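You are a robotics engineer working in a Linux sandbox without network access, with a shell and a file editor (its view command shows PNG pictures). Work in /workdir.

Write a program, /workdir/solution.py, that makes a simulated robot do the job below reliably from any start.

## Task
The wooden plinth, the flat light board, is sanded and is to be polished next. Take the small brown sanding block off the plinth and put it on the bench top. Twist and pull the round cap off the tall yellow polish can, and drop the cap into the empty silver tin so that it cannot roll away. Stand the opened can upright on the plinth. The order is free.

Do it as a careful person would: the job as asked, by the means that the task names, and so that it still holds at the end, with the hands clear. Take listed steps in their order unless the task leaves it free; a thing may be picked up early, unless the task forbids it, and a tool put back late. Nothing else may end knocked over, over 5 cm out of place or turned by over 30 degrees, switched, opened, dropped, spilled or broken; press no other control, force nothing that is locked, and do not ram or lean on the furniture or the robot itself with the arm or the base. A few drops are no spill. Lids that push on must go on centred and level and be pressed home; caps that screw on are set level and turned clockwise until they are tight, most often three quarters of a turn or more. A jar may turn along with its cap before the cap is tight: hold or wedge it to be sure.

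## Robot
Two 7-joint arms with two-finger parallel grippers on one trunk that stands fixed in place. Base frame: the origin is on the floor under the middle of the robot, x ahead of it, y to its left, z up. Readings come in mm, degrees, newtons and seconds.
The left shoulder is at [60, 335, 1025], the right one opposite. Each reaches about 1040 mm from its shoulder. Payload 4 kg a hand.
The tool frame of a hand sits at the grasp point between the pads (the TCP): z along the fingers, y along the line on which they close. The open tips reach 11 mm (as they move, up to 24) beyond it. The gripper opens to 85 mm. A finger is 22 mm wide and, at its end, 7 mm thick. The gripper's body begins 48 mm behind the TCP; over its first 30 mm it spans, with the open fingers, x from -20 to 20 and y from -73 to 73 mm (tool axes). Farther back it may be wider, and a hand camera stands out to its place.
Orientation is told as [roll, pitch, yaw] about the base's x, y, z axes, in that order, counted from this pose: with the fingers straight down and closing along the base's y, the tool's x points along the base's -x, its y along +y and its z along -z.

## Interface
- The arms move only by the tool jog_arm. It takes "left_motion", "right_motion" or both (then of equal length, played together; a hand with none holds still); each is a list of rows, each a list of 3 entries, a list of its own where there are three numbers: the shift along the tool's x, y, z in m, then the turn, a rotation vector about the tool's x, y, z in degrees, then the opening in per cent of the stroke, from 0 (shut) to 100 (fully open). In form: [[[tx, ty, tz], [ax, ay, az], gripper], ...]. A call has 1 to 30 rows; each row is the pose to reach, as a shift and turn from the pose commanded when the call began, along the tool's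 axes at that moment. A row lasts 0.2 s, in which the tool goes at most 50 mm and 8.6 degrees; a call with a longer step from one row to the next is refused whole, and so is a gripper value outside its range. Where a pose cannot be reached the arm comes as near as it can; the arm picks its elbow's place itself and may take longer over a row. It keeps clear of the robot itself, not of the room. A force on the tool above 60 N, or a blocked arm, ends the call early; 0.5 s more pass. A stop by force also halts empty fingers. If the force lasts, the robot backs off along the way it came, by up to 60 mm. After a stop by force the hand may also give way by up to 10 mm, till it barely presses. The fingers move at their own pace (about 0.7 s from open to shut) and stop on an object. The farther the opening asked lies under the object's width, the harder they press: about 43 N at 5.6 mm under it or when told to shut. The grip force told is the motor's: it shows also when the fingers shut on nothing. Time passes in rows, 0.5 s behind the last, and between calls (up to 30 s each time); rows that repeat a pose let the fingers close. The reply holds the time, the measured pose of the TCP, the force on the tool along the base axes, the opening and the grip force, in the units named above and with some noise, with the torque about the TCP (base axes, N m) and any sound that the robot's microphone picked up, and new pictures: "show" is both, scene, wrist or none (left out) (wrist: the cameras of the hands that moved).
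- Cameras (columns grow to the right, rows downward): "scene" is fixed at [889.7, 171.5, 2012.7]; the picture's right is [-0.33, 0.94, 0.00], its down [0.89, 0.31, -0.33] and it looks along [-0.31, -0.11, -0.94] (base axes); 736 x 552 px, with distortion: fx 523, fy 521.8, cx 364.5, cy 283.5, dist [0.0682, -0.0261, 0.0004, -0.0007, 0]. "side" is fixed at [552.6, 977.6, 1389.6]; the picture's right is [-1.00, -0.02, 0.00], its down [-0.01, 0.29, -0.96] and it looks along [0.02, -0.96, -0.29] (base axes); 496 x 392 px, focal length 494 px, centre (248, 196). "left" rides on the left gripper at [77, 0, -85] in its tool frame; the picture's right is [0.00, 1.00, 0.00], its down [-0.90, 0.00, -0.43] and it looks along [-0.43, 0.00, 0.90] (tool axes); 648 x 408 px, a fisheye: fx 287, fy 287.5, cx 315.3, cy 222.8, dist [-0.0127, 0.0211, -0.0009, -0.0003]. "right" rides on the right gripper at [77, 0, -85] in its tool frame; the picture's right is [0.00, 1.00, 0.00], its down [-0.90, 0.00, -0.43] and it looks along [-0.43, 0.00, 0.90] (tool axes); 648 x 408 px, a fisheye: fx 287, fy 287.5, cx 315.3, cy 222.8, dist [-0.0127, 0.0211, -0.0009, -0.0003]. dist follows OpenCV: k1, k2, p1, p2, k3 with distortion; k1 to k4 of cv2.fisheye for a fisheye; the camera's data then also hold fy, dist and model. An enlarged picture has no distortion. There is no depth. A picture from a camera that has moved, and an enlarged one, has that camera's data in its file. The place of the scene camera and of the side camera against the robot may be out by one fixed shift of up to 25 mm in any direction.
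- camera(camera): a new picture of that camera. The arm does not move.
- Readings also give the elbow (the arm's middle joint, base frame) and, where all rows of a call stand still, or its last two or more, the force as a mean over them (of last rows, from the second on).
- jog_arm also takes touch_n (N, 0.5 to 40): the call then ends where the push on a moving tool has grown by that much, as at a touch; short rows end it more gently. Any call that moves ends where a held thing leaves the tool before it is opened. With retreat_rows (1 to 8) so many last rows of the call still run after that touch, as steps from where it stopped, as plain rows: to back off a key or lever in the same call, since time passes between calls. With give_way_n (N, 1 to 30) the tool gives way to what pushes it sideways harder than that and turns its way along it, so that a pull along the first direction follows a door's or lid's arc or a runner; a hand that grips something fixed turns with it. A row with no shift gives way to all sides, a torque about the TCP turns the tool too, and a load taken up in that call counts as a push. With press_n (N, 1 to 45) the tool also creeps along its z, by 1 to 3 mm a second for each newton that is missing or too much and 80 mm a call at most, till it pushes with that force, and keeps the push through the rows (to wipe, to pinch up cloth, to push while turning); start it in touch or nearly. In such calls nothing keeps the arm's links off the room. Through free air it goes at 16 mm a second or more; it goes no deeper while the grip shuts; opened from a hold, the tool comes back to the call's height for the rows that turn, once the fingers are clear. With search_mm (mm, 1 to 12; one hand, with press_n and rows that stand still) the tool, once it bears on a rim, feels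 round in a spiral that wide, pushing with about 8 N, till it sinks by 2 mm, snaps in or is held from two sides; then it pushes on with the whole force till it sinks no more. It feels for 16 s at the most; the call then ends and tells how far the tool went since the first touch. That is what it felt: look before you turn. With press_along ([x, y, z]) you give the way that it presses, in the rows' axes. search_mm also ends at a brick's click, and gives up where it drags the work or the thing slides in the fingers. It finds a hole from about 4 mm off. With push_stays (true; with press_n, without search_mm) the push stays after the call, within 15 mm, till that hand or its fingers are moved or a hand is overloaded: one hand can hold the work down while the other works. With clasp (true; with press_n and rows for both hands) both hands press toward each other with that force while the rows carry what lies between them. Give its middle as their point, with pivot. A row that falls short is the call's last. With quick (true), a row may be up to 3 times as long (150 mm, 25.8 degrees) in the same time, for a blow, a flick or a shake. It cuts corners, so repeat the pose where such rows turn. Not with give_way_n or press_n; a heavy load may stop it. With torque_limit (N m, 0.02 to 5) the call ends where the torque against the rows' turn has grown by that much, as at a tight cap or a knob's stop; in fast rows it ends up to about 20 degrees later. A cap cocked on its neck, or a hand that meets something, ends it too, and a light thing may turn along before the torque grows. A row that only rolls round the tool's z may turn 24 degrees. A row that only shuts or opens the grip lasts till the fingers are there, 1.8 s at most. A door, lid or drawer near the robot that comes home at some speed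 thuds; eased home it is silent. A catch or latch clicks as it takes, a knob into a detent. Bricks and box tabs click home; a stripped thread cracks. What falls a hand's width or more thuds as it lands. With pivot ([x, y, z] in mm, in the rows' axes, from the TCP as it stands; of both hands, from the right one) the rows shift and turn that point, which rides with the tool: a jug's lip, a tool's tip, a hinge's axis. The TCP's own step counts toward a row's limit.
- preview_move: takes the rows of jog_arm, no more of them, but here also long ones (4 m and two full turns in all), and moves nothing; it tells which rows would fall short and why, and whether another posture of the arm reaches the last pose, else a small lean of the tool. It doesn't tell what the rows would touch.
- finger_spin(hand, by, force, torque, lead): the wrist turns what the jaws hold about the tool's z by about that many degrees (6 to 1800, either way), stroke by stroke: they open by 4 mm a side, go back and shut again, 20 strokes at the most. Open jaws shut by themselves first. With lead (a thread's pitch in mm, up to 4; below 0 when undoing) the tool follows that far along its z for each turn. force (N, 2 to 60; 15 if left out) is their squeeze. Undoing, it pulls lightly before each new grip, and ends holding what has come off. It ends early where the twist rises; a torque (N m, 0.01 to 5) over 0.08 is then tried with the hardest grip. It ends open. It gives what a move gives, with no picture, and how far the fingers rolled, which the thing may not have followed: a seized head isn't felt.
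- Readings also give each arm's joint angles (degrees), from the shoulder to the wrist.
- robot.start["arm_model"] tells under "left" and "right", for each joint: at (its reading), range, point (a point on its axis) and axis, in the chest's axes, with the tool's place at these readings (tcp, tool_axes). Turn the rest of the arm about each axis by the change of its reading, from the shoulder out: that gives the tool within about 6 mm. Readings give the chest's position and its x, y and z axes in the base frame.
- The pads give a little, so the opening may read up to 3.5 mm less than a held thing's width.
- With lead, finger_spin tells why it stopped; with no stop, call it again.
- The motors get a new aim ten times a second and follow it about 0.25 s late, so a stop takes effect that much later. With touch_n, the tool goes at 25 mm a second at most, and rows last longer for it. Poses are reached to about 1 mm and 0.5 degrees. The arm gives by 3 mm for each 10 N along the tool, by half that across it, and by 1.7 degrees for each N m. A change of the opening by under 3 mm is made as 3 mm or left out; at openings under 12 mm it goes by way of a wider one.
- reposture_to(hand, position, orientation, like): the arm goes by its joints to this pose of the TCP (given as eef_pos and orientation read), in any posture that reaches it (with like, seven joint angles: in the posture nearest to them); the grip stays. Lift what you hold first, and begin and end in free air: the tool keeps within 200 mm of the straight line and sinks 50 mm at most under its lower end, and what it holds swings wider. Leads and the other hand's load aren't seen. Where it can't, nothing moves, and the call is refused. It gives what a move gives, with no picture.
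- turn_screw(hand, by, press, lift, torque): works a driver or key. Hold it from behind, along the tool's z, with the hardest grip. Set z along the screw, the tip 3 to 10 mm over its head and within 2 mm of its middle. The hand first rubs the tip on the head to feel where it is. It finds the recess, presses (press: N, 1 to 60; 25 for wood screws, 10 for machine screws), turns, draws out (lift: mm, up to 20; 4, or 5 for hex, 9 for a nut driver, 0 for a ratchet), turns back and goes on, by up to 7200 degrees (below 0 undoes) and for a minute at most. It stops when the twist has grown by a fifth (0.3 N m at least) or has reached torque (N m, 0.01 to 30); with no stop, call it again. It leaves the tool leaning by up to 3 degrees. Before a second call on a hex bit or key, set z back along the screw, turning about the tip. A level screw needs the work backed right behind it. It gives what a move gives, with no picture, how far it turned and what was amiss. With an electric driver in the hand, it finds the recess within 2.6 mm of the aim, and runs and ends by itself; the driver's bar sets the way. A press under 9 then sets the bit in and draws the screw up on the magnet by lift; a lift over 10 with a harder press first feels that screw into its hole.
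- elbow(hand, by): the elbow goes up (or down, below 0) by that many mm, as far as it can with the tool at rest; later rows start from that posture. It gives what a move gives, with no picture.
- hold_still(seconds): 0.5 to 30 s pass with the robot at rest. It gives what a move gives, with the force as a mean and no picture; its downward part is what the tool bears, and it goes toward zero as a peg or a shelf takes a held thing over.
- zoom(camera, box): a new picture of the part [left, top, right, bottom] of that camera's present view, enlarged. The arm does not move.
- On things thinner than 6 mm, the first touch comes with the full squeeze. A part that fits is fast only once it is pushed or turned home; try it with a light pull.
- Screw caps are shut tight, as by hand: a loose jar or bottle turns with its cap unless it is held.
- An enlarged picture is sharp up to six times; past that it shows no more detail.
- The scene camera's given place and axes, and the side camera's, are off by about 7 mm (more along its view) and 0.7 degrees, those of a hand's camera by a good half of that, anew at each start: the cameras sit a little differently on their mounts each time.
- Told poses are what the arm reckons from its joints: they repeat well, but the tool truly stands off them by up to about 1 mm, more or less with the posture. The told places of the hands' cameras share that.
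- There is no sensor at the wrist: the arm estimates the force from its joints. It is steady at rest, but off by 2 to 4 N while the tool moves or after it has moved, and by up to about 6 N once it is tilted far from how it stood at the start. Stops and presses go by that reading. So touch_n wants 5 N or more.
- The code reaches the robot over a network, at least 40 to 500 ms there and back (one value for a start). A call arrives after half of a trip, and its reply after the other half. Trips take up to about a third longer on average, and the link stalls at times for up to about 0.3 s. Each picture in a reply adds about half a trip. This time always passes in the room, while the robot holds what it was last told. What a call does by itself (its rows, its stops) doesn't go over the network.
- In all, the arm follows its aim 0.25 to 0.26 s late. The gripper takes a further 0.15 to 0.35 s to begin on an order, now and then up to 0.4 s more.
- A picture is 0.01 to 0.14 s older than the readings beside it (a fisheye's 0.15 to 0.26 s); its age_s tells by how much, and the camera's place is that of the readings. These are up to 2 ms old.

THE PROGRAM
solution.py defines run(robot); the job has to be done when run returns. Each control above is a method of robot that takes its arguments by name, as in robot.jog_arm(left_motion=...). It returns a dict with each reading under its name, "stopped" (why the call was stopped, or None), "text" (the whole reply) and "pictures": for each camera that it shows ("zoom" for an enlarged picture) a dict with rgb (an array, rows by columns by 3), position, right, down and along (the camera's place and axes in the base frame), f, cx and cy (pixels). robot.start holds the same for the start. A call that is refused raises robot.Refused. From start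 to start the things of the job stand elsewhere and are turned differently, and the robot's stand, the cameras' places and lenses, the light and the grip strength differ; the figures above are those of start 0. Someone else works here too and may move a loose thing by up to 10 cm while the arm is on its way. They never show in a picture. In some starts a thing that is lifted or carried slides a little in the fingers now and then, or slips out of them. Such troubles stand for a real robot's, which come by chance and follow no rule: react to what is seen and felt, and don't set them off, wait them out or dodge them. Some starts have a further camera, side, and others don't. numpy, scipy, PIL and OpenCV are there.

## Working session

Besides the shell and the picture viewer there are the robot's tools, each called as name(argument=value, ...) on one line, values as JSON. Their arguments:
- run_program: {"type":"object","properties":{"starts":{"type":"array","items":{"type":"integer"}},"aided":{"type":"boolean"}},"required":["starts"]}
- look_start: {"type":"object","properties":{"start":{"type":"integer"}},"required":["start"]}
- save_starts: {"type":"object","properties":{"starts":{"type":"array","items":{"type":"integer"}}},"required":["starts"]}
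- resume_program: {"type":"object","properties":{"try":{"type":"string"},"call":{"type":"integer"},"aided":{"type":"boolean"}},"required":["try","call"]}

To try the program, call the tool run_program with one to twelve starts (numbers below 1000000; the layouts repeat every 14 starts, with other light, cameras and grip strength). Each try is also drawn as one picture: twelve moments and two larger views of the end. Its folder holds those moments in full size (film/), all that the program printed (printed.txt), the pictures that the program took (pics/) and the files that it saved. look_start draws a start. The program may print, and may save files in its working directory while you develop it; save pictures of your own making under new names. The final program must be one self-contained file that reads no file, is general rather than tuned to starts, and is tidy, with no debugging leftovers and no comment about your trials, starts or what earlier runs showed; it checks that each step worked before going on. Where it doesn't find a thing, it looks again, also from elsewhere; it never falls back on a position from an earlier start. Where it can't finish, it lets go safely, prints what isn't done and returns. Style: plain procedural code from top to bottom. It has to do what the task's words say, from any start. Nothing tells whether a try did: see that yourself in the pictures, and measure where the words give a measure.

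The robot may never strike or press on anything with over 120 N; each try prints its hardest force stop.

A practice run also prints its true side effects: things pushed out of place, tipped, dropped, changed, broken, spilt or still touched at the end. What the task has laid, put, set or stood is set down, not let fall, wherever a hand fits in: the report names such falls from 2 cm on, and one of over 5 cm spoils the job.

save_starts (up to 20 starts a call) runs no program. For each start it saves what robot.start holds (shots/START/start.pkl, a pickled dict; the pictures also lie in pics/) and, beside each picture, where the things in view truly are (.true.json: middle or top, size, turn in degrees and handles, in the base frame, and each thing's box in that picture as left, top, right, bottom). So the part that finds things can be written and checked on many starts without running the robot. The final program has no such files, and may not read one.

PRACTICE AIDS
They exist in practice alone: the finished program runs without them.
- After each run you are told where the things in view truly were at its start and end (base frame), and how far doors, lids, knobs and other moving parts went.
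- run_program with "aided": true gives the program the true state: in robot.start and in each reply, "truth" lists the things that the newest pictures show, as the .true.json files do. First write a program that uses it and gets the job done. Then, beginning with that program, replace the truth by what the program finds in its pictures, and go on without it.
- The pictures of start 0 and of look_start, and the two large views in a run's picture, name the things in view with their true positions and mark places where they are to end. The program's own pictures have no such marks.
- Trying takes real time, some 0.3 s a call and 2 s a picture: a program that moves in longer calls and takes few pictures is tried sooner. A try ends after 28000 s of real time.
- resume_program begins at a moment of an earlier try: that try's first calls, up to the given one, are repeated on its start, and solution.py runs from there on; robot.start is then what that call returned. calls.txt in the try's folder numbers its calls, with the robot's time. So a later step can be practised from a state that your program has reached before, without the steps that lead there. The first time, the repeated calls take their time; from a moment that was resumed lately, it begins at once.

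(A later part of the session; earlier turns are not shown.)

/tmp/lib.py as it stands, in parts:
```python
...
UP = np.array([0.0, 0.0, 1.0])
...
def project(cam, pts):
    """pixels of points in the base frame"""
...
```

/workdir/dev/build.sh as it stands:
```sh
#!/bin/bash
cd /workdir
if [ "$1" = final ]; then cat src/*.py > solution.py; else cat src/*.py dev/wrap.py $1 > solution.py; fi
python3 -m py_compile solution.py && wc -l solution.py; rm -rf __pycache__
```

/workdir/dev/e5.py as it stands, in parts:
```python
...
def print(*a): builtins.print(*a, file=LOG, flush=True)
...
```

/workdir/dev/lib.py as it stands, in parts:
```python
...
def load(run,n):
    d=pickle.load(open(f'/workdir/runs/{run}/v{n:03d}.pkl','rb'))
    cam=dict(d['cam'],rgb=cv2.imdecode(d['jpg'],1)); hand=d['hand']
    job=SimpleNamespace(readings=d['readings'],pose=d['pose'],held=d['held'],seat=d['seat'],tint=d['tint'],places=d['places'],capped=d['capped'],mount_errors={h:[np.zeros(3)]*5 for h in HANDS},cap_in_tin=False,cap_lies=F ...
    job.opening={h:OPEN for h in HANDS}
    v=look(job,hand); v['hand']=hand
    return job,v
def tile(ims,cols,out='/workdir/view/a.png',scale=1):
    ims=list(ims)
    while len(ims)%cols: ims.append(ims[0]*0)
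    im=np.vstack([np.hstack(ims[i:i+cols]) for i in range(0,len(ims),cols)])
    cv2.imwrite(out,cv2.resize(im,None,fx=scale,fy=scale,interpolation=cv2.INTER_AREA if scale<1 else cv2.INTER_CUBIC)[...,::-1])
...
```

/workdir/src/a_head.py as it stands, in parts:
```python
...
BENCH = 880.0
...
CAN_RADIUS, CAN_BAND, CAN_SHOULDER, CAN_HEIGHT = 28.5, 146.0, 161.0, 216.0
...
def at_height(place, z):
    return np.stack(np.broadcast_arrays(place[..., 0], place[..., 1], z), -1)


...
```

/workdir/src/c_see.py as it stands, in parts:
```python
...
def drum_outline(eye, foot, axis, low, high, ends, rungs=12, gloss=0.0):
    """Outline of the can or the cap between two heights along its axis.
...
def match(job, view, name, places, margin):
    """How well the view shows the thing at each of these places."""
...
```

run_program(starts=[1001,1002,1003,1004,1005,1006,1007,1008,1009,1010,1011,1012])

```text
start 1001: the program ran to its end; ended at 357 s after 203 calls; force stops 0; side effects: none; picture: runs/015_start1001/film.png
truly, at the start (base frame, mm): small sanding block middle [820.0, 202.0, 920.0], turned 180.0 degrees; side bench top top [838.0, -370.0, 880.0], turned -90.0 degrees; furniture polish can middle [659.0, -119.0, 977.0], turned 110.0 degrees; lid middle [659.0, -119.0, 1070.0], turned 110.0 degrees; quench tin middle [661.0, -267.0, 937.0], turned 36.0 degrees; wooden plinth middle [820.0, 202.0, 892.0], turned 180.0 degrees; vice screw bar middle [458.0, 370.0, 926.0], turned to -0.0 degrees (shut 0.0, open 200.0); vice jaw middle [533.0, 370.0, 950.0], slid to -0.0 (shut 0.0, open 80.0)
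truly, at the end (base frame, mm): small sanding block middle [812.0, 30.0, 895.0], turned 162.0 degrees; side bench top top [838.0, -370.0, 880.0], turned -90.0 degrees; furniture polish can middle [819.0, 202.0, 1002.0], turned 168.0 degrees; lid middle [675.0, -268.0, 910.0], turned 153.0 degrees; quench tin middle [661.0, -267.0, 937.0], turned 36.0 degrees; wooden plinth middle [820.0, 202.0, 892.0], turned 180.0 degrees; vice jaw middle [533.0, 370.0, 950.0], slid to -0.0 (shut 0.0, open 80.0); vice screw bar middle [458.0, 370.0, 926.0], turned to -0.0 degrees (shut 0.0, open 200.0); water jug middle [678.0, -458.0, 985.0], turned -150.0 degrees
truly, parts that move: vice screw bar turns from 0 (shut) to 200 (open) degrees: -0 at the start, -0 to -0 on the way, -0 at the end; vice jaw slides from 0 (shut) to 80 (open) mm: -0 at the start, -0 to -0 on the way, -0 at the end
clear_plinth: the left hand stopped in row 6 (left hand): the held thing left the tool; the commanded pose is now the measured one
Done: the block is on the bench top
Done: the cap is off the can
Done: the cap is in the tin
Done: the can stands on the plinth

start 1002: the program ran to its end; ended at 220 s after 158 calls; force stops 0; side effects: none; picture: runs/015_start1002/film.png
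truly, at the start (base frame, mm): small sanding block middle [878.0, 50.0, 920.0], turned 180.0 degrees; side bench top top [838.0, -370.0, 880.0], turned -90.0 degrees; furniture polish can middle [645.0, -86.0, 977.0], turned -96.0 degrees; lid middle [645.0, -86.0, 1070.0], turned -96.0 degrees; quench tin middle [811.0, -336.0, 937.0], turned 128.0 degrees; wooden plinth middle [878.0, 50.0, 892.0], turned 180.0 degrees; vice screw bar middle [458.0, 370.0, 926.0], turned to -0.0 degrees (shut 0.0, open 200.0); vice jaw middle [533.0, 370.0, 950.0], slid to -0.0 (shut 0.0, open 80.0)
truly, at the end (base frame, mm): small sanding block middle [861.0, 234.0, 895.0], turned -179.0 degrees; side bench top top [838.0, -370.0, 880.0], turned -90.0 degrees; furniture polish can middle [881.0, 52.0, 1002.0], turned -71.0 degrees; lid middle [807.0, -324.0, 910.0], turned -17.0 degrees; quench tin middle [811.0, -336.0, 937.0], turned 128.0 degrees; wooden plinth middle [878.0, 50.0, 892.0], turned 180.0 degrees; vice jaw middle [533.0, 370.0, 950.0], slid to -0.0 (shut 0.0, open 80.0); vice screw bar middle [458.0, 370.0, 926.0], turned to -0.0 degrees (shut 0.0, open 200.0)
truly, parts that move: vice screw bar turns from 0 (shut) to 200 (open) degrees: -0 at the start, -0 to -0 on the way, -0 at the end; vice jaw slides from 0 (shut) to 80 (open) mm: -0 at the start, -0 to -0 on the way, -0 at the end; bench grinder wheels turns from 0 (shut) to 180 (open) degrees: 0 at the start, 0 to 0 on the way, 0 at the end; bench grinder switch turns from -7 (shut) to 7 (open) degrees: -7 at the start, -7 to -7 on the way, -7 at the end
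Done: the block is on the bench top
Done: the cap is off the can
Done: the cap is in the tin
Done: the can stands on the plinth

start 1003: the program ran to its end; ended at 227 s after 159 calls; force stops 0; side effects: none; picture: runs/015_start1003/film.png
truly, at the start (base frame, mm): small sanding block middle [770.0, 48.0, 920.0], turned 180.0 degrees; side bench top top [788.0, -320.0, 880.0], turned -90.0 degrees; furniture polish can middle [692.0, -214.0, 977.0], turned -130.0 degrees; lid middle [692.0, -214.0, 1070.0], turned -130.0 degrees; quench tin middle [722.0, -365.0, 937.0], turned -153.0 degrees; wooden plinth middle [770.0, 48.0, 892.0], turned 180.0 degrees
truly, at the end (base frame, mm): small sanding block middle [694.0, 230.0, 895.0], turned -180.0 degrees; side bench top top [788.0, -320.0, 880.0], turned -90.0 degrees; furniture polish can middle [773.0, 52.0, 1002.0], turned -102.0 degrees; lid middle [718.0, -355.0, 910.0], turned -81.0 degrees; quench tin middle [722.0, -365.0, 937.0], turned -153.0 degrees; wooden plinth middle [770.0, 48.0, 892.0], turned 180.0 degrees; vice jaw middle [483.0, 420.0, 950.0], slid to -0.0 (shut 0.0, open 80.0); vice screw bar middle [408.0, 420.0, 926.0], turned to -0.0 degrees (shut 0.0, open 200.0)
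truly, parts that move: vice jaw slides from 0 (shut) to 80 (open) mm: -0 at the start, -0 to -0 on the way, -0 at the end; vice screw bar turns from 0 (shut) to 200 (open) degrees: -0 at the start, -0 to -0 on the way, -0 at the end; bench grinder switch turns from -7 (shut) to 7 (open) degrees: -7 at the start, -7 to -7 on the way, -7 at the end; bench grinder wheels turns from 0 (shut) to 180 (open) degrees: 0 at the start, 0 to 0 on the way, 0 at the end
Done: the block is on the bench top
Done: the cap is off the can
Done: the cap is in the tin
Done: the can stands on the plinth

start 1004: the program ran to its end; ended at 352 s after 184 calls; force stops 0; side effects: none; picture: runs/015_start1004/film.png
truly, at the start (base frame, mm): small sanding block middle [820.0, 2.0, 920.0], turned 180.0 degrees; side bench top top [838.0, -370.0, 880.0], turned -90.0 degrees; furniture polish can middle [755.0, -160.0, 977.0], turned -115.0 degrees; lid middle [755.0, -160.0, 1070.0], turned -115.0 degrees; quench tin middle [783.0, -271.0, 937.0], turned -173.0 degrees; wooden plinth middle [820.0, 2.0, 892.0], turned 180.0 degrees; vice jaw middle [533.0, 370.0, 950.0], slid to -0.0 (shut 0.0, open 80.0); vice screw bar middle [458.0, 370.0, 926.0], turned to -0.0 degrees (shut 0.0, open 200.0)
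truly, at the end (base frame, mm): small sanding block middle [712.0, 166.0, 895.0], turned -180.0 degrees; side bench top top [838.0, -370.0, 880.0], turned -90.0 degrees; furniture polish can middle [818.0, -1.0, 1002.0], turned -88.0 degrees; lid middle [780.0, -263.0, 910.0], turned -56.0 degrees; quench tin middle [783.0, -271.0, 937.0], turned -173.0 degrees; wooden plinth middle [820.0, 2.0, 892.0], turned 180.0 degrees; vice jaw middle [533.0, 370.0, 950.0], slid to -0.0 (shut 0.0, open 80.0); vice screw bar middle [458.0, 370.0, 926.0], turned to -0.0 degrees (shut 0.0, open 200.0)
truly, parts that move: vice jaw slides from 0 (shut) to 80 (open) mm: -0 at the start, -0 to -0 on the way, -0 at the end; vice screw bar turns from 0 (shut) to 200 (open) degrees: -0 at the start, -0 to -0 on the way, -0 at the end; bench grinder switch turns from -7 (shut) to 7 (open) degrees: -7 at the start, -7 to -7 on the way, -7 at the end
Done: the block is on the bench top
Done: the cap is off the can
Done: the cap is in the tin
Done: the can stands on the plinth

start 1005: the program ran to its end; ended at 284 s after 199 calls; force stops 0; side effects: none; picture: runs/015_start1005/film.png
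truly, at the start (base frame, mm): small sanding block middle [820.0, 232.0, 920.0], turned 180.0 degrees; side bench top top [838.0, -320.0, 880.0], turned -90.0 degrees; furniture polish can middle [855.0, -40.0, 977.0], turned 120.0 degrees; lid middle [855.0, -40.0, 1070.0], turned 120.0 degrees; quench tin middle [685.0, -173.0, 937.0], turned -34.0 degrees; wooden plinth middle [820.0, 232.0, 892.0], turned 180.0 degrees; vice screw bar middle [458.0, 420.0, 926.0], turned to -0.0 degrees (shut 0.0, open 200.0); vice jaw middle [533.0, 420.0, 950.0], slid to -0.0 (shut 0.0, open 80.0)
truly, at the end (base frame, mm): small sanding block middle [754.0, 60.0, 895.0], turned -180.0 degrees; side bench top top [838.0, -320.0, 880.0], turned -90.0 degrees; furniture polish can middle [818.0, 234.0, 1002.0], turned 141.0 degrees; lid middle [683.0, -171.0, 910.0], turned 115.0 degrees; quench tin middle [685.0, -173.0, 937.0], turned -34.0 degrees; wooden plinth middle [820.0, 232.0, 892.0], turned 180.0 degrees; vice jaw middle [533.0, 420.0, 950.0], slid to -0.0 (shut 0.0, open 80.0); vice screw bar middle [458.0, 420.0, 926.0], turned to -0.0 degrees (shut 0.0, open 200.0); water jug middle [678.0, -428.0, 985.0], turned -150.0 degrees
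truly, parts that move: vice screw bar turns from 0 (shut) to 200 (open) degrees: -0 at the start, -0 to -0 on the way, -0 at the end; vice jaw slides from 0 (shut) to 80 (open) mm: -0 at the start, -0 to -0 on the way, -0 at the end
Done: the block is on the bench top
Done: the cap is off the can
Done: the cap is in the tin
Done: the can stands on the plinth

start 1006: the program ran to its end; ended at 361 s after 227 calls; force stops 0; side effects: none; picture: runs/015_start1006/film.png
truly, at the start (base frame, mm): small sanding block middle [870.0, 212.0, 920.0], turned 180.0 degrees; side bench top top [888.0, -320.0, 880.0], turned -90.0 degrees; furniture polish can middle [667.0, -19.0, 977.0], turned -54.0 degrees; lid middle [667.0, -19.0, 1070.0], turned -54.0 degrees; quench tin middle [930.0, -274.0, 937.0], turned 111.0 degrees; wooden plinth middle [870.0, 212.0, 892.0], turned 180.0 degrees; vice screw bar middle [508.0, 420.0, 926.0], turned to -0.0 degrees (shut 0.0, open 200.0); vice jaw middle [583.0, 420.0, 950.0], slid to -0.0 (shut 0.0, open 80.0)
truly, at the end (base frame, mm): small sanding block middle [921.0, 49.0, 895.0], turned 155.0 degrees; side bench top top [888.0, -320.0, 880.0], turned -90.0 degrees; furniture polish can middle [870.0, 214.0, 1002.0], turned -8.0 degrees; lid middle [945.0, -279.0, 910.0], turned -18.0 degrees; quench tin middle [930.0, -274.0, 937.0], turned 111.0 degrees; wooden plinth middle [870.0, 212.0, 892.0], turned 180.0 degrees; vice screw bar middle [508.0, 420.0, 926.0], turned to -0.0 degrees (shut 0.0, open 200.0); vice jaw middle [583.0, 420.0, 950.0], slid to -0.0 (shut 0.0, open 80.0)
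truly, parts that move: vice screw bar turns from 0 (shut) to 200 (open) degrees: -0 at the start, -0 to -0 on the way, -0 at the end; vice jaw slides from 0 (shut) to 80 (open) mm: -0 at the start, -0 to -0 on the way, -0 at the end; bench grinder wheels turns from 0 (shut) to 180 (open) degrees: 0 at the start, 0 to 0 on the way, 0 at the end; bench grinder switch turns from -7 (shut) to 7 (open) degrees: -7 at the start, -7 to -7 on the way, -7 at the end
Done: the block is on the bench top
Done: the cap is off the can
Done: the cap is in the tin
Done: the can stands on the plinth

start 1007: the program ran to its end; ended at 272 s after 181 calls; force stops 0; side effects: none; picture: runs/015_start1007/film.png
truly, at the start (base frame, mm): small sanding block middle [785.0, 50.0, 920.0], turned 180.0 degrees; side bench top top [838.0, -370.0, 880.0], turned -90.0 degrees; furniture polish can middle [756.0, -323.0, 977.0], turned 92.0 degrees; lid middle [756.0, -323.0, 1070.0], turned 92.0 degrees; quench tin middle [622.0, -244.0, 937.0], turned 108.0 degrees; wooden plinth middle [785.0, 50.0, 892.0], turned 180.0 degrees; vice jaw middle [533.0, 370.0, 950.0], slid to -0.0 (shut 0.0, open 80.0); vice screw bar middle [458.0, 370.0, 926.0], turned to -0.0 degrees (shut 0.0, open 200.0)
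truly, at the end (base frame, mm): small sanding block middle [860.0, 216.0, 895.0], turned -180.0 degrees; side bench top top [838.0, -370.0, 880.0], turned -90.0 degrees; furniture polish can middle [783.0, 49.0, 1002.0], turned 150.0 degrees; lid middle [628.0, -246.0, 910.0], turned 159.0 degrees; quench tin middle [622.0, -245.0, 937.0], turned 108.0 degrees; wooden plinth middle [785.0, 50.0, 892.0], turned 180.0 degrees; vice jaw middle [533.0, 370.0, 950.0], slid to -0.0 (shut 0.0, open 80.0); vice screw bar middle [458.0, 370.0, 926.0], turned to -0.0 degrees (shut 0.0, open 200.0)
truly, parts that move: vice jaw slides from 0 (shut) to 80 (open) mm: -0 at the start, -0 to -0 on the way, -0 at the end; vice screw bar turns from 0 (shut) to 200 (open) degrees: -0 at the start, -0 to -0 on the way, -0 at the end; bench grinder switch turns from -7 (shut) to 7 (open) degrees: -7 at the start, -7 to -7 on the way, -7 at the end; bench grinder wheels turns from 0 (shut) to 180 (open) degrees: 0 at the start, 0 to 0 on the way, 0 at the end
Done: the block is on the bench top
Done: the cap is off the can
Done: the cap is in the tin
Done: the can stands on the plinth

start 1008: the program ran to its end; ended at 239 s after 173 calls; force stops 0; side effects: none; picture: runs/015_start1008/film.png
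truly, at the start (base frame, mm): small sanding block middle [820.0, 110.0, 920.0], turned -180.0 degrees; side bench top top [838.0, -370.0, 880.0], turned -90.0 degrees; furniture polish can middle [568.0, -172.0, 977.0], turned 99.0 degrees; lid middle [568.0, -172.0, 1070.0], turned 99.0 degrees; quench tin middle [850.0, -258.0, 937.0], turned 132.0 degrees; wooden plinth middle [820.0, 110.0, 892.0], turned -180.0 degrees; vice screw bar middle [458.0, 370.0, 926.0], turned to -0.0 degrees (shut 0.0, open 200.0); vice jaw middle [533.0, 370.0, 950.0], slid to -0.0 (shut 0.0, open 80.0)
truly, at the end (base frame, mm): small sanding block middle [786.0, -46.0, 895.0], turned 155.0 degrees; side bench top top [838.0, -370.0, 880.0], turned -90.0 degrees; furniture polish can middle [816.0, 107.0, 1002.0], turned 146.0 degrees; lid middle [862.0, -258.0, 910.0], turned 151.0 degrees; quench tin middle [850.0, -258.0, 937.0], turned 132.0 degrees; wooden plinth middle [820.0, 110.0, 892.0], turned 180.0 degrees; vice jaw middle [533.0, 370.0, 950.0], slid to -0.0 (shut 0.0, open 80.0); vice screw bar middle [458.0, 370.0, 926.0], turned to -0.0 degrees (shut 0.0, open 200.0)
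truly, parts that move: vice screw bar turns from 0 (shut) to 200 (open) degrees: -0 at the start, -0 to -0 on the way, -0 at the end; vice jaw slides from 0 (shut) to 80 (open) mm: -0 at the start, -0 to -0 on the way, -0 at the end; left side bench drawer slides from 0 (shut) to 385 (open) mm: 0 at the start, 0 to 0 on the way, 0 at the end
Done: the block is on the bench top
Done: the cap is off the can
Done: the cap is in the tin
Done: the can stands on the plinth

start 1009: the program ran to its end; ended at 437 s after 250 calls; force stops 0; side effects: none; picture: runs/015_start1009/film.png
truly, at the start (base frame, mm): small sanding block middle [820.0, 231.0, 920.0], turned 180.0 degrees; side bench top top [838.0, -320.0, 880.0], turned -90.0 degrees; furniture polish can middle [845.0, 106.0, 977.0], turned -114.0 degrees; lid middle [845.0, 106.0, 1070.0], turned -114.0 degrees; quench tin middle [669.0, -223.0, 937.0], turned 178.0 degrees; wooden plinth middle [820.0, 231.0, 892.0], turned 180.0 degrees; vice screw bar middle [458.0, 420.0, 926.0], turned to -0.0 degrees (shut 0.0, open 200.0); vice jaw middle [533.0, 420.0, 950.0], slid to -0.0 (shut 0.0, open 80.0)
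truly, at the end (base frame, mm): small sanding block middle [799.0, 66.0, 895.0], turned -180.0 degrees; side bench top top [838.0, -320.0, 880.0], turned -90.0 degrees; furniture polish can middle [826.0, 233.0, 1002.0], turned -75.0 degrees; lid middle [677.0, -229.0, 910.0], turned -92.0 degrees; quench tin middle [669.0, -223.0, 937.0], turned 178.0 degrees; wooden plinth middle [820.0, 231.0, 892.0], turned 180.0 degrees; vice jaw middle [533.0, 420.0, 950.0], slid to -0.0 (shut 0.0, open 80.0); vice screw bar middle [458.0, 420.0, 926.0], turned to -0.0 degrees (shut 0.0, open 200.0); water jug middle [678.0, -429.0, 985.0], turned -150.0 degrees
truly, parts that move: vice screw bar turns from 0 (shut) to 200 (open) degrees: -0 at the start, -0 to -0 on the way, -0 at the end; vice jaw slides from 0 (shut) to 80 (open) mm: -0 at the start, -0 to -0 on the way, -0 at the end
clear_plinth: the block is not where the left hand goes for it
Done: the block is on the bench top
Done: the cap is off the can
Done: the cap is in the tin
Done: the can stands on the plinth

start 1010: the program ran to its end; ended at 386 s after 225 calls; force stops 0; side effects: none; picture: runs/015_start1010/film.png
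truly, at the start (base frame, mm): small sanding block middle [820.0, -6.0, 920.0], turned -180.0 degrees; side bench top top [838.0, -320.0, 880.0], turned -90.0 degrees; furniture polish can middle [835.0, -230.0, 977.0], turned -74.0 degrees; lid middle [835.0, -230.0, 1070.0], turned -74.0 degrees; quench tin middle [636.0, -491.0, 937.0], turned 14.0 degrees; wooden plinth middle [820.0, -6.0, 892.0], turned -180.0 degrees; vice screw bar middle [458.0, 420.0, 926.0], turned to -0.0 degrees (shut 0.0, open 200.0)
truly, at the end (base frame, mm): small sanding block middle [711.0, 159.0, 895.0], turned 180.0 degrees; side bench top top [838.0, -320.0, 880.0], turned -90.0 degrees; furniture polish can middle [824.0, -6.0, 1002.0], turned -51.0 degrees; lid middle [634.0, -499.0, 910.0], turned -48.0 degrees; quench tin middle [636.0, -491.0, 937.0], turned 14.0 degrees; wooden plinth middle [820.0, -6.0, 892.0], turned -180.0 degrees; vice jaw middle [533.0, 420.0, 950.0], slid to -0.0 (shut 0.0, open 80.0); vice screw bar middle [458.0, 420.0, 926.0], turned to -0.0 degrees (shut 0.0, open 200.0)
truly, parts that move: vice screw bar turns from 0 (shut) to 200 (open) degrees: -0 at the start, -0 to -0 on the way, -0 at the end; vice jaw slides from 0 (shut) to 80 (open) mm: -0 at the start, -0 to -0 on the way, -0 at the end; left side bench drawer slides from 0 (shut) to 385 (open) mm: 0 at the start, 0 to 0 on the way, 0 at the end; right side bench drawer slides from 0 (shut) to 385 (open) mm: 0 at the start, 0 to 0 on the way, 0 at the end; bench grinder switch turns from -7 (shut) to 7 (open) degrees: -7 at the start, -7 to -7 on the way, -7 at the end; bench grinder wheels turns from 0 (shut) to 180 (open) degrees: 0 at the start, 0 to 0 on the way, 0 at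 the end
stand_can: the can has slid in the fingers
Done: the block is on the bench top
Done: the cap is off the can
Done: the cap is in the tin
Done: the can stands on the plinth

start 1011: the program ran to its end; ended at 236 s after 163 calls; force stops 0; side effects: none; picture: runs/015_start1011/film.png
truly, at the start (base frame, mm): small sanding block middle [820.0, -52.0, 920.0], turned 180.0 degrees; side bench top top [838.0, -320.0, 880.0], turned -90.0 degrees; furniture polish can middle [613.0, -252.0, 977.0], turned 75.0 degrees; lid middle [613.0, -252.0, 1070.0], turned 75.0 degrees; quench tin middle [711.0, -404.0, 937.0], turned 51.0 degrees; wooden plinth middle [820.0, -52.0, 892.0], turned 180.0 degrees
truly, at the end (base frame, mm): small sanding block middle [743.0, 131.0, 895.0], turned -180.0 degrees; side bench top top [838.0, -320.0, 880.0], turned -90.0 degrees; furniture polish can middle [816.0, -56.0, 1002.0], turned 107.0 degrees; lid middle [713.0, -402.0, 910.0], turned 135.0 degrees; quench tin middle [711.0, -404.0, 937.0], turned 51.0 degrees; wooden plinth middle [820.0, -52.0, 892.0], turned 180.0 degrees; vice jaw middle [533.0, 420.0, 950.0], slid to -0.0 (shut 0.0, open 80.0); vice screw bar middle [458.0, 420.0, 926.0], turned to -0.0 degrees (shut 0.0, open 200.0)
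truly, parts that move: vice jaw slides from 0 (shut) to 80 (open) mm: -0 at the start, -0 to -0 on the way, -0 at the end; vice screw bar turns from 0 (shut) to 200 (open) degrees: -0 at the start, -0 to -0 on the way, -0 at the end; bench grinder switch turns from -7 (shut) to 7 (open) degrees: -7 at the start, -7 to -7 on the way, -7 at the end; bench grinder wheels turns from 0 (shut) to 180 (open) degrees: 0 at the start, 0 to 0 on the way, 0 at the end
Done: the block is on the bench top
Done: the cap is off the can
Done: the cap is in the tin
Done: the can stands on the plinth

start 1012: the program ran to its end; ended at 290 s after 190 calls; force stops 0; side effects: none; picture: runs/015_start1012/film.png
truly, at the start (base frame, mm): small sanding block middle [770.0, 214.0, 920.0], turned 180.0 degrees; side bench top top [788.0, -320.0, 880.0], turned -90.0 degrees; furniture polish can middle [742.0, 56.0, 977.0], turned 13.0 degrees; lid middle [742.0, 56.0, 1070.0], turned 13.0 degrees; quench tin middle [617.0, -252.0, 937.0], turned 53.0 degrees; wooden plinth middle [770.0, 214.0, 892.0], turned 180.0 degrees; vice screw bar middle [408.0, 420.0, 926.0], turned to -0.0 degrees (shut 0.0, open 200.0); vice jaw middle [483.0, 420.0, 950.0], slid to -0.0 (shut 0.0, open 80.0)
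truly, at the end (base frame, mm): small sanding block middle [559.0, 190.0, 895.0], turned 130.0 degrees; side bench top top [788.0, -320.0, 880.0], turned -90.0 degrees; furniture polish can middle [775.0, 216.0, 1002.0], turned 28.0 degrees; lid middle [612.0, -253.0, 910.0], turned 27.0 degrees; quench tin middle [617.0, -252.0, 937.0], turned 53.0 degrees; wooden plinth middle [770.0, 214.0, 892.0], turned 180.0 degrees; vice jaw middle [483.0, 420.0, 950.0], slid to -0.0 (shut 0.0, open 80.0); vice screw bar middle [408.0, 420.0, 926.0], turned to -0.0 degrees (shut 0.0, open 200.0); water jug middle [628.0, -446.0, 985.0], turned -150.0 degrees
truly, parts that move: vice screw bar turns from 0 (shut) to 200 (open) degrees: -0 at the start, -0 to -0 on the way, -0 at the end; vice jaw slides from 0 (shut) to 80 (open) mm: -0 at the start, -0 to -0 on the way, -0 at the end
Done: the block is on the bench top
Done: the cap is off the can
Done: the cap is in the tin
Done: the can stands on the plinth
```

```bash
cd /workdir; cmp solution.py dev/final_v1.py && echo same; ls runs/015_start1009 runs/015_start1009/film; ls runs/015_start1009/pics | head -60 | tr '\n' ' '; head -70 runs/015_start1009/calls.txt | cut -c1-130
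```

```text
same
runs/015_start1009:
calls.txt
film
film.png
pics
printed.txt
solution.py

runs/015_start1009/film:
00_0s.png
01_29s.png
02_48s.png
03_72s.png
04_95s.png
05_123s.png
06_153s.png
07_197s.png
08_233s.png
09_297s.png
10_359s.png
11_437s.png
000_left.json 000_left.png 000_right.json 000_right.png 000_scene.json 000_scene.png 000_side.json 000_side.png 005_left.json 005_left.png 006_right.json 006_right.png 009_left.json 009_left.png 011_left.json 011_left.png 012_right.json 012_right.png 015_left.json 015_left.png 016_right.json 016_right.png 018_left.json 018_left.png 019_right.json 019_right.png 022_left.json 022_left.png 023_right.json 023_right.png 028_left.json 028_left.png 029_right.json 029_right.png 031_left.json 031_left.png 033_right.json 033_right.png 035_left.json 035_left.png 036_right.json 036_right.png 039_left.json 039_left.png 040_right.json 040_right.png 045_left.json 045_left.png 046_right.json 046_right.png 049_left.json 049_left.png 050_right.json 050_right.png 053_left.json 053_left.png 054_right.json 054_right.png 056_left.json 056_left.png 1 5.7 s reposture_to
2 14.5 s reposture_to
3 14.9 s camera
4 15.6 s camera
5 21.3 s reposture_to
6 21.6 s camera
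7 24.7 s reposture_to
8 25.1 s camera
9 25.8 s camera
10 29.5 s jog_arm
11 29.9 s camera
12 30.6 s camera
13 32.9 s jog_arm
14 33.3 s camera
15 34.0 s camera
16 36.3 s jog_arm
17 36.7 s camera
18 37.5 s camera
19 40.1 s jog_arm
20 43.0 s jog_arm
21 44.9 s reposture_to
22 45.3 s camera
23 45.9 s camera
24 48.0 s reposture_to
25 48.5 s camera
26 49.1 s camera
27 53.0 s jog_arm
28 53.4 s camera
29 54.0 s camera
30 56.3 s jog_arm
31 56.7 s camera
32 57.4 s camera
33 59.9 s jog_arm
34 62.8 s jog_arm
35 64.0 s reposture_to
36 64.5 s camera
37 65.1 s camera
38 67.2 s reposture_to
39 67.6 s camera
40 68.2 s camera
41 71.9 s jog_arm
42 72.3 s camera
43 72.9 s camera
44 75.5 s jog_arm
45 75.9 s camera
46 76.5 s camera
47 78.9 s jog_arm
48 81.8 s jog_arm
49 84.8 s reposture_to
50 85.2 s camera
51 85.9 s camera
52 95.2 s reposture_to
53 95.7 s camera
54 96.3 s camera
55 100.8 s jog_arm
56 101.2 s camera
57 101.8 s camera
58 104.1 s jog_arm
59 104.5 s camera
60 105.1 s camera
61 107.5 s jog_arm
62 107.9 s camera
63 108.5 s camera
64 110.9 s jog_arm
65 111.3 s camera
66 112.0 s camera
67 114.8 s jog_arm
68 116.8 s jog_arm
69 118.9 s jog_arm
70 122.8 s jog_arm
```

View /workdir/runs/015_start1009/film.png

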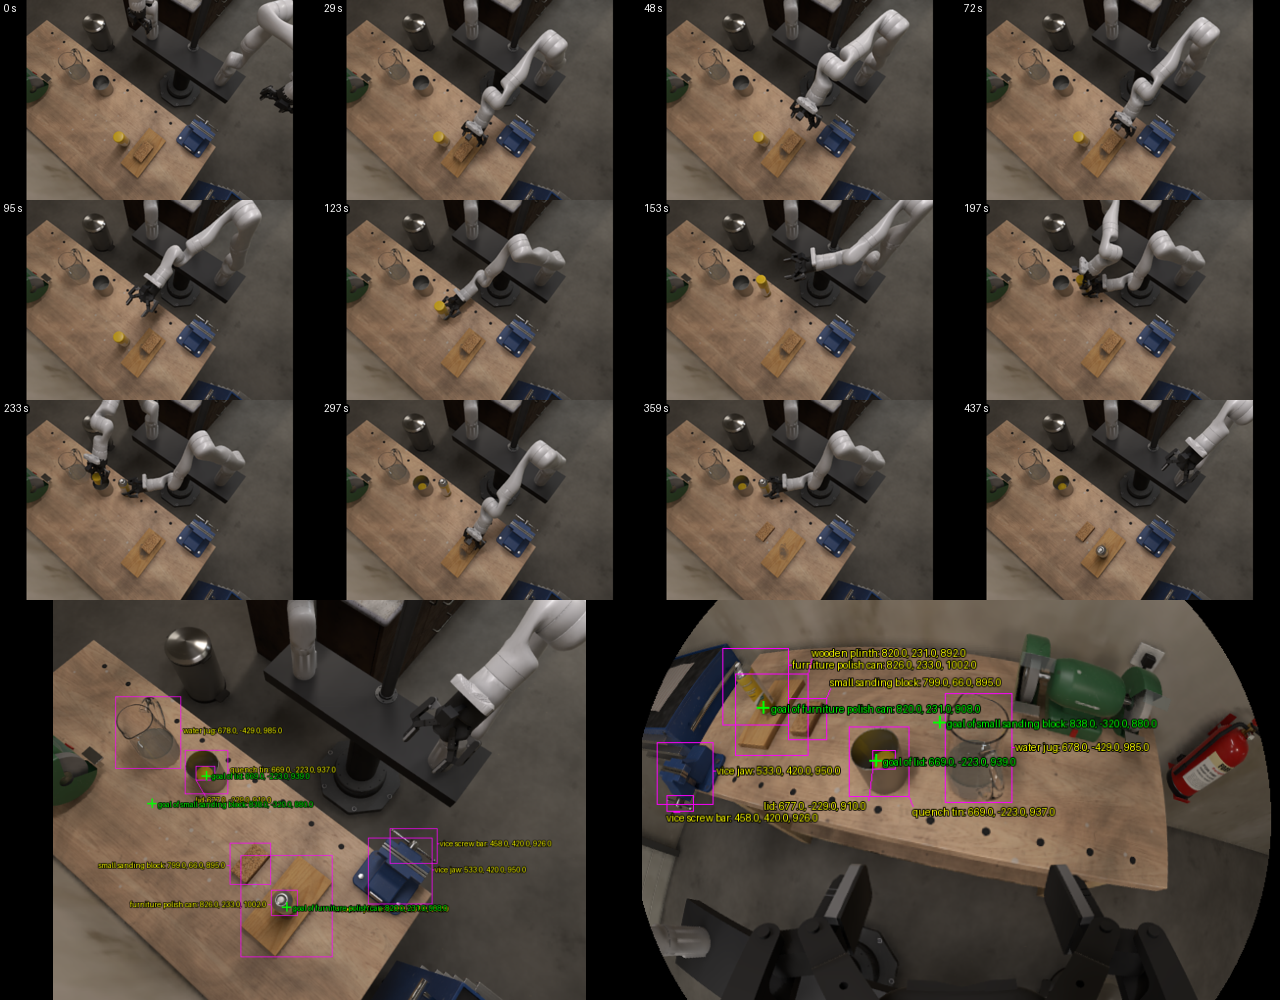

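```bash
cd /workdir; dev/build.sh
```

```text
1193 solution.py
```

run_program(starts=[1009], aided=true)

```text
start 1009: the program ran to its end; ended at 439 s after 253 calls; force stops 0; side effects: none; picture: runs/016_start1009/film.png
truly, at the start (base frame, mm): small sanding block middle [820.0, 231.0, 920.0], turned 180.0 degrees; side bench top top [838.0, -320.0, 880.0], turned -90.0 degrees; furniture polish can middle [845.0, 106.0, 977.0], turned -114.0 degrees; lid middle [845.0, 106.0, 1070.0], turned -114.0 degrees; quench tin middle [669.0, -223.0, 937.0], turned 178.0 degrees; wooden plinth middle [820.0, 231.0, 892.0], turned 180.0 degrees; vice screw bar middle [458.0, 420.0, 926.0], turned to -0.0 degrees (shut 0.0, open 200.0); vice jaw middle [533.0, 420.0, 950.0], slid to -0.0 (shut 0.0, open 80.0)
truly, at the end (base frame, mm): small sanding block middle [828.0, 65.0, 895.0], turned 155.0 degrees; side bench top top [838.0, -320.0, 880.0], turned -90.0 degrees; furniture polish can middle [826.0, 234.0, 1002.0], turned -74.0 degrees; lid middle [673.0, -237.0, 910.0], turned -92.0 degrees; quench tin middle [669.0, -223.0, 937.0], turned 178.0 degrees; wooden plinth middle [820.0, 231.0, 892.0], turned 180.0 degrees; vice jaw middle [533.0, 420.0, 950.0], slid to -0.0 (shut 0.0, open 80.0); vice screw bar middle [458.0, 420.0, 926.0], turned to -0.0 degrees (shut 0.0, open 200.0); water jug middle [678.0, -429.0, 985.0], turned -150.0 degrees
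truly, parts that move: vice screw bar turns from 0 (shut) to 200 (open) degrees: -0 at the start, -0 to -0 on the way, -0 at the end; vice jaw slides from 0 (shut) to 80 (open) mm: -0 at the start, -0 to -0 on the way, -0 at the end
clear_plinth: the block is not where the left hand goes for it
Done: the block is on the bench top
Done: the cap is off the can
Done: the cap is in the tin
Done: the can stands on the plinth
```

```bash
cd /workdir; cp dev/final_v1.py solution.py; sed -n '1,/> open_can/p' runs/016_start1009/log.txt | grep -v " tin " | awk '!/ q 0\.[0-6]/ || /l block/' | cut -c1-130 | head -120
```

```text
> let_go ['right'] t 0.0
  swing r [ 410. -440. 1320.   12.   45.] q [-44 -12   3  83 -37  84  55] like [-48 -13   0  84 -38  84  55] t 5.7 
> let_go ['left'] t 5.7
  swing l [ 410.  300. 1320.  -15.   45.] q [ -7 -21   2  88 -17  71  24] like [ -9 -21   0  88 -18  71  23] t 14.5 
> survey [] t 14.5
  . v1l plinth [831.  237.4   0. ] q 0.97 err [11.   6.4  0. ]
  . v1l can [854.2 109.3   0. ] q 0.91 err [9.2 3.3 0. ]
  . v2r can [831.1  75.7   0. ] q 0.77 err [-13.9 -30.3   0. ]
  = {'plinth': array([831. , 237.4,   0. ]), 'can': array([854.2, 109.3,   0. ]), 'tin': array([ 674.3, -219.3,    0. ])} bench [ 
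> clear_plinth [] t 14.5
  > find ['block', 'plinth'] t 14.5
    swing l [ 711.2  245.  1200.    -3.6   40. ] q [  9  15  -1  81   9  34 -12] like [ 10  15   0  81   9  35 -12] t 21.0 
    . v3l block [823. 235.   0.] q 0.83 err [3. 4. 0.]
  > plan_pick ['left', 'block'] t 21.0
    = [823. 235. 928.   0.  55.]
  > approach ['left', 'block'] t 21.0
    > plan_pick ['left', 'block'] t 21.0
      = [823. 235. 928.   0.  55.]
    swing l [ 737.  235. 1200.    0.   55.] q [ 10  28  -1  51   7  66 -11] like [ 11  28   0  51   7  66 -12] t 24.4 
    . v4l plinth [824.4 233.9   0. ] q 0.92 err [4.4 2.9 0. ]
    . v4l can [845.2 108.2   0. ] q 0.81 err [0.2 2.2 0. ]
    . v5r can [831.2  75.8   0. ] q 0.77 err [-13.8 -30.2   0. ]
    . v4l block [823.5 234.5   0.7] q 0.86 err [3.5 3.5 0.7]
    . v4l block [823.5 234.5   0.7] q 0.86 err [3.5 3.5 0.7]
    jog l [ 751.8  234.5 1030.4    0.7   55. ] n 10 err [-1.  0.  0.] F [-1.5, 0.9, -1.4] w 85.2 q [ 11  32   1  75   9  39 -17] e
    . v6l plinth [823.3 232.9   0. ] q 0.92 err [3.3 1.9 0. ]
    . v6l can [845.3 105.    0. ] q 0.88 err [ 0.3 -1.   0. ]
    . v7r can [831.2  75.7   0. ] q 0.77 err [-13.8 -30.3   0. ]
    . v6l block [821.  232.5   0.7] q 0.86 err [1.  1.5 0.7]
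    . v6l block [821.  232.5   0.7] q 0.86 err [1.  1.5 0.7]
    jog l [ 763.6  232.5 1009.9    0.7   55. ] n 3 err [-0.7 -0.6  0.3] F [0.3, 2.2, -1.2] w 85.2 q [ 11  35   1  75   9  37 -17] 
    . v8l plinth [824.3 231.4   0. ] q 0.87 err [4.3 0.4 0. ]
    . v8l can [845.8 105.    0. ] q 0.74 err [ 0.8 -1.   0. ]
    . v9r can [831.3  76.    0. ] q 0.77 err [-13.7 -30.    0. ]
    . v8l block [821.5 232.    1.4] q 0.82 err [1.5 1.  1.4]
    . v8l block [821.4 231.4   0.7] q 0.81 err [1.4 0.4 0.7]
    jog l [781.2 231.4 985.3   0.7  55. ] n 3 err [-0.7 -0.   0.5] F [1.0, 2.1, -1.8] w 85.2 q [ 11  38   1  73   9  35 -17] el 13
    . v10l plinth [820.3 230.5   0. ] q 0.86 err [ 0.3 -0.5  0. ]
    . v11r can [831.3  76.1   0. ] q 0.78 err [-13.7 -29.9   0. ]
    . v10l block [820.9 231.4   0.7] q 0.83 err [0.9 0.4 0.7]
    . v10l block [820.9 231.9   0.7] q 0.83 err [0.9 0.9 0.7]
    jog l [ 751.3  235.  1030.4    0.    55. ] n 4 err [-1.4 -0.4  0.3] F [-0.9, 1.4, -0.5] w 85.2 q [ 11  32   1  76   9  38 -16]
    jog l [ 737.  235. 1200.    0.   55.] n 10 err [-0.9  0.4  0.1] F [-0.3, 2.0, -3.9] w 85.2 q [ 10  28   0  51   7  67 -12] el 
    > plan_pick ['left', 'block'] t 42.5
      = [820.9 231.9 928.    0.7  55. ]
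    swing l [ 734.9  230.8 1200.     0.7   55. ] q [ 11  28   0  51   7  67 -13] like [ 12  28   0  51   8  67 -14] t 43.7 
    . v12l plinth [824.3 234.    0. ] q 0.93 err [4.3 3.  0. ]
    . v12l can [844.8 108.6   0. ] q 0.81 err [-0.2  2.6  0. ]
    . v13r can [831.3  76.1   0. ] q 0.77 err [-13.7 -29.9   0. ]
    . v12l block [822.9 233.9   1.4] q 0.75 err [2.9 2.9 1.4]
    . v12l block [822.9 233.9   1.4] q 0.75 err [2.9 2.9 1.4]
    > plan_pick ['left', 'block'] t 43.7
      = [822.9 233.9 928.    1.4  55. ]
    swing l [ 736.9  231.8 1200.     1.4   55. ] q [ 11  29   0  50   8  67 -13] like [ 12  29   0  50   8  67 -15] t 46.7 
    . v14l plinth [824.8 234.    0. ] q 0.91 err [4.8 3.  0. ]
    . v14l can [845.4 109.    0. ] q 0.81 err [0.4 3.  0. ]
    . v15r can [831.3  76.    0. ] q 0.77 err [-13.7 -30.    0. ]
    . v14l block [821.8 234.9  -0.1] q 0.81 err [ 1.8  3.9 -0.1]
    . v14l block [821.8 234.9  -0.1] q 0.81 err [ 1.8  3.9 -0.1]
    jog l [ 750.1  233.1 1030.4   -0.1   55. ] n 10 err [0.6 0.9 0.2] F [-0.8, 1.7, 0.2] w 85.2 q [ 11  32   1  76   9  38 -16] el
    . v16l plinth [823.7 232.    0. ] q 0.94 err [3.7 1.  0. ]
    . v16l can [845.4 105.9   0. ] q 0.88 err [ 0.4 -0.1  0. ]
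    . v17r can [831.4  76.    0. ] q 0.77 err [-13.6 -30.    0. ]
    . v16l block [820.8 232.4   0.6] q 0.82 err [0.8 1.4 0.6]
    . v16l block [820.9 231.9   0.7] q 0.83 err [0.9 0.9 0.7]
    jog l [ 763.6  230.5 1009.9    0.7   55. ] n 3 err [0.1 1.1 0.3] F [-0.7, 2.1, -1.7] w 85.2 q [ 12  35   2  75  10  36 -17] el
    . v18l plinth [823.7 231.5   0.7] q 0.86 err [3.7 0.5 0.7]
    . v18l can [845.4 105.8   0. ] q 0.73 err [ 0.4 -0.2  0. ]
    . v19r can [831.4  75.9   0. ] q 0.77 err [-13.6 -30.1   0. ]
    . v18l block [821.4 231.4   1.4] q 0.87 err [1.4 0.4 1.4]
    . v18l block [821.9 231.9   1.4] q 0.85 err [1.9 0.9 1.4]
    jog l [781.7 230.9 985.3   1.4  55. ] n 3 err [0.8 0.9 0.1] F [-1.0, 3.6, -0.6] w 85.2 q [ 12  38   3  73  10  34 -18] el 1354
    . v20l plinth [820.8 230.6   0. ] q 0.88 err [ 0.8 -0.4  0. ]
    . v21r can [831.4  75.9   0. ] q 0.78 err [-13.6 -30.1   0. ]
    . v20l block [819.8 231.    0. ] q 0.83 err [-0.2 -0.  -0. ]
    . v20l block [819.5 231.4   0. ] q 0.82 err [-0.5  0.4 -0. ]
    jog l [ 751.2  232.1 1030.4    1.4   55. ] n 4 err [0.6 0.7 0.5] F [-1.2, 2.2, -0.8] w 85.2 q [ 13  32   2  76  10  38 -18] el
    jog l [ 736.9  231.8 1200.     1.4   55. ] n 10 err [-0.2 -0.3  0.1] F [-0.5, 1.6, -2.1] w 85.2 q [ 12  28   1  51   8  66 -14
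    > plan_pick ['left', 'block'] t 64.7
      = [819.5 231.4 928.    0.   55. ]
    swing l [ 733.4  231.4 1200.     0.    55. ] q [ 11  28   0  52   7  66 -12] like [ 12  28   0  52   7  66 -13] t 65.9 
    . v22l plinth [824.3 234.    0. ] q 0.93 err [4.3 3.  0. ]
    . v22l can [845.  108.9   0. ] q 0.81 err [-0.   2.9  0. ]
    . v23r can [831.   75.4   0. ] q 0.77 err [-14.  -30.6   0. ]
    . v22l block [822.4 234.5   0. ] q 0.79 err [2.4 3.5 0. ]
    . v22l block [822.4 234.5   0. ] q 0.79 err [2.4 3.5 0. ]
    > plan_pick ['left', 'block'] t 65.9
      = [822.4 234.5 928.    0.   55. ]
    swing l [ 736.4  234.5 1200.     0.    55. ] q [ 11  28   0  51   6  67 -12] like [ 11  28   0  51   7  66 -12] t 68.8 
    . v24l plinth [824.3 234.    0. ] q 0.94 err [4.3 3.  0. ]
    . v24l can [845.  108.8   0. ] q 0.81 err [0.  2.8 0. ]
    . v25r can [831.   75.4   0. ] q 0.77 err [-14.  -30.6   0. ]
    . v24l block [822.9 234.5   0.7] q 0.80 err [2.9 3.5 0.7]
    . v24l block [822.9 234.5   0.7] q 0.80 err [2.9 3.5 0.7]
    jog l [ 751.2  234.5 1030.4    0.7   55. ] n 10 err [-0.3  1.   0.1] F [-0.6, 0.8, -1.7] w 85.2 q [ 12  32   2  76   8  37 -16
    . v26l plinth [823.7 232.5   0. ] q 0.92 err [3.7 1.5 0. ]
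    . v26l can [845.  105.8   0. ] q 0.88 err [ 0.  -0.2  0. ]
    . v27r can [831.4  75.8   0. ] q 0.77 err [-13.6 -30.2   0. ]
    . v26l block [820.4 232.5   0.7] q 0.85 err [0.4 1.5 0.7]
    . v26l block [820.4 232.5   0.7] q 0.84 err [0.4 1.5 0.7]
    jog l [ 763.1  232.5 1009.9    0.7   55. ] n 3 err [-0.3  0.8 -0.4] F [-0.1, -1.1, -0.5] w 85.2 q [ 12  34   2  76   9  35 -16
    . v28l plinth [824.2 231.5   0. ] q 0.87 err [4.2 0.5 0. ]
    . v28l can [845.5 106.7   0. ] q 0.74 err [0.5 0.7 0. ]
    . v29r can [831.5  76.2   0. ] q 0.77 err [-13.5 -29.8   0. ]
    . v28l block [822.  232.    1.4] q 0.86 err [2.  1.  1.4]
    . v28l block [822.  232.5   1.4] q 0.86 err [2.  1.5 1.4]
    jog l [781.8 232.5 985.3   1.4  55. ] n 3 err [ 0.1  1.1 -0. ] F [1.1, 1.9, -2.4] w 85.2 q [ 12  38   3  74   9  34 -17] el 13
    . v30l plinth [820.8 231.    0. ] q 0.92 err [0.8 0.  0. ]
    . v31r can [831.1  75.8   0. ] q 0.77 err [-13.9 -30.2   0. ]
    . v30l block [821.5 232.    1.4] q 0.84 err [1.5 1.  1.4]
    . v30l block [821.9 232.    0. ] q 0.83 err [1.9 1.  0. ]
    jog l [ 750.7  234.5 1030.4    0.    55. ] n 4 err [-0.3  1.4 -0.3] F [-0.6, 2.7, -2.9] w 85.2 q [ 12  32   2  76   8  37 -15]
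    jog l [ 736.4  234.5 1200.     0.    55. ] n 10 err [-0.5  0.6 -0.5] F [0.0, 1.5, -1.5] w 85.2 q [ 11  28   1  52   6  66 -11]
    !! approach Trouble('the block is not where the left hand goes for it')
  !! clear_plinth Trouble('the block is not where the left hand goes for it')
> let_go ['right'] t 86.7
> let_go ['left'] t 86.7
  swing l [ 410.  300. 1320.  -15.   45.] q [ -7 -21   2  88 -18  71  24] like [ -9 -21   0  88 -18  71  23] t 89.9 
> survey [] t 89.9
  . v32l plinth [828.  233.7   0. ] q 0.96 err [8.  2.7 0. ]
```

```bash
cd /workdir; cat > dev/t_far.py <<'EOF'
import sys; sys.path.insert(0,'/workdir/dev')
from lib import *
job,v=load('016_start1009',11)
ims=[]
for pl,col in (([845,106,0],(0,255,0)),([831.3,76,0],(255,0,0))):
    pl=np.array([pl],float); foot=at_height(pl,BENCH)
    print(pl,[match(job,v,'can',pl,m).round(2).tolist() for m in (2.,6.)])
    c=project(v,foot+100*UP)[0].astype(int); x0,y0=max(c[0]-55,0),max(c[1]-55,0)
    im=cv2.resize(v['rgb'][y0:y0+110,x0:x0+110],(440,440),interpolation=cv2.INTER_CUBIC)
    for p in project(v,drum_outline(v['position'],foot,UP,0,CAN_HEIGHT,('face','face'))[0][0]):
        cv2.circle(im,(int((p[0]-x0+.5)*4),int((p[1]-y0+.5)*4)),1,col,-1)
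    ims.append(im)
y=(np.clip(v['yellow'][y0:y0+110,x0:x0+110],0,1)*255).astype(np.uint8); ims.append(cv2.resize(np.dstack([y]*3),(440,440)))
for f in ('00_0s','02_48s','04_95s'):
    im=cv2.imread(f'/workdir/runs/015_start1009/film/{f}.png')[...,::-1]; h,w=im.shape[:2]
    ims.append(cv2.resize(im[int(.55*h):int(.95*h),int(.28*w):int(.28*w)+int(.4*h)],(440,440),interpolation=cv2.INTER_CUBIC))
tile(ims,3)
EOF
python3 dev/t_far.py; grep -n "block.*q 0.[789]" runs/016_start1009/log.txt | sed -n '30,50p' | cut -c1-100
```

```text
[[845. 106.   0.]] [[0.27], [0.28]]
[[831.3  76.    0. ]] [[0.72], [0.79]]
429:    . v73l block [822.9 234.5   0.8] q 0.81 err [2.9 3.5 0.8]
442:    . v74l block [822.9 234.    2.3] q 0.81 err [2.9 3.  2.3]
444:    . v74l block [822.9 234.    2.3] q 0.81 err [2.9 3.  2.3]
452:    . v76l block [820.9 232.    0.8] q 0.83 err [0.9 1.  0.8]
454:    . v76l block [820.9 232.    0.8] q 0.83 err [0.9 1.  0.8]
462:    . v78l block [821.9 231.5   1.6] q 0.83 err [1.9 0.5 1.6]
464:    . v78l block [821.9 231.5   1.6] q 0.82 err [1.9 0.5 1.6]
472:    . v80l block [820.9 231.5   0.8] q 0.82 err [0.9 0.5 0.8]
474:    . v80l block [820.9 231.4   0.8] q 0.82 err [0.9 0.4 0.8]
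482:    . v82l block [822.5 231.4   0.8] q 0.82 err [2.5 0.4 0.8]
484:    . v82l block [822.4 231.5   0.8] q 0.82 err [2.4 0.5 0.8]
503:    . v84l block [831.8  67.7 -24. ] q 0.91 err [3.8 2.7 1. ]
673:  . v122l block [830.7  70.2 -24.7] q 0.74 err [2.7 5.2 0.3]
681:  . v124l block [828.2  70.2 -22.4] q 0.71 err [0.2 5.2 2.6]
```

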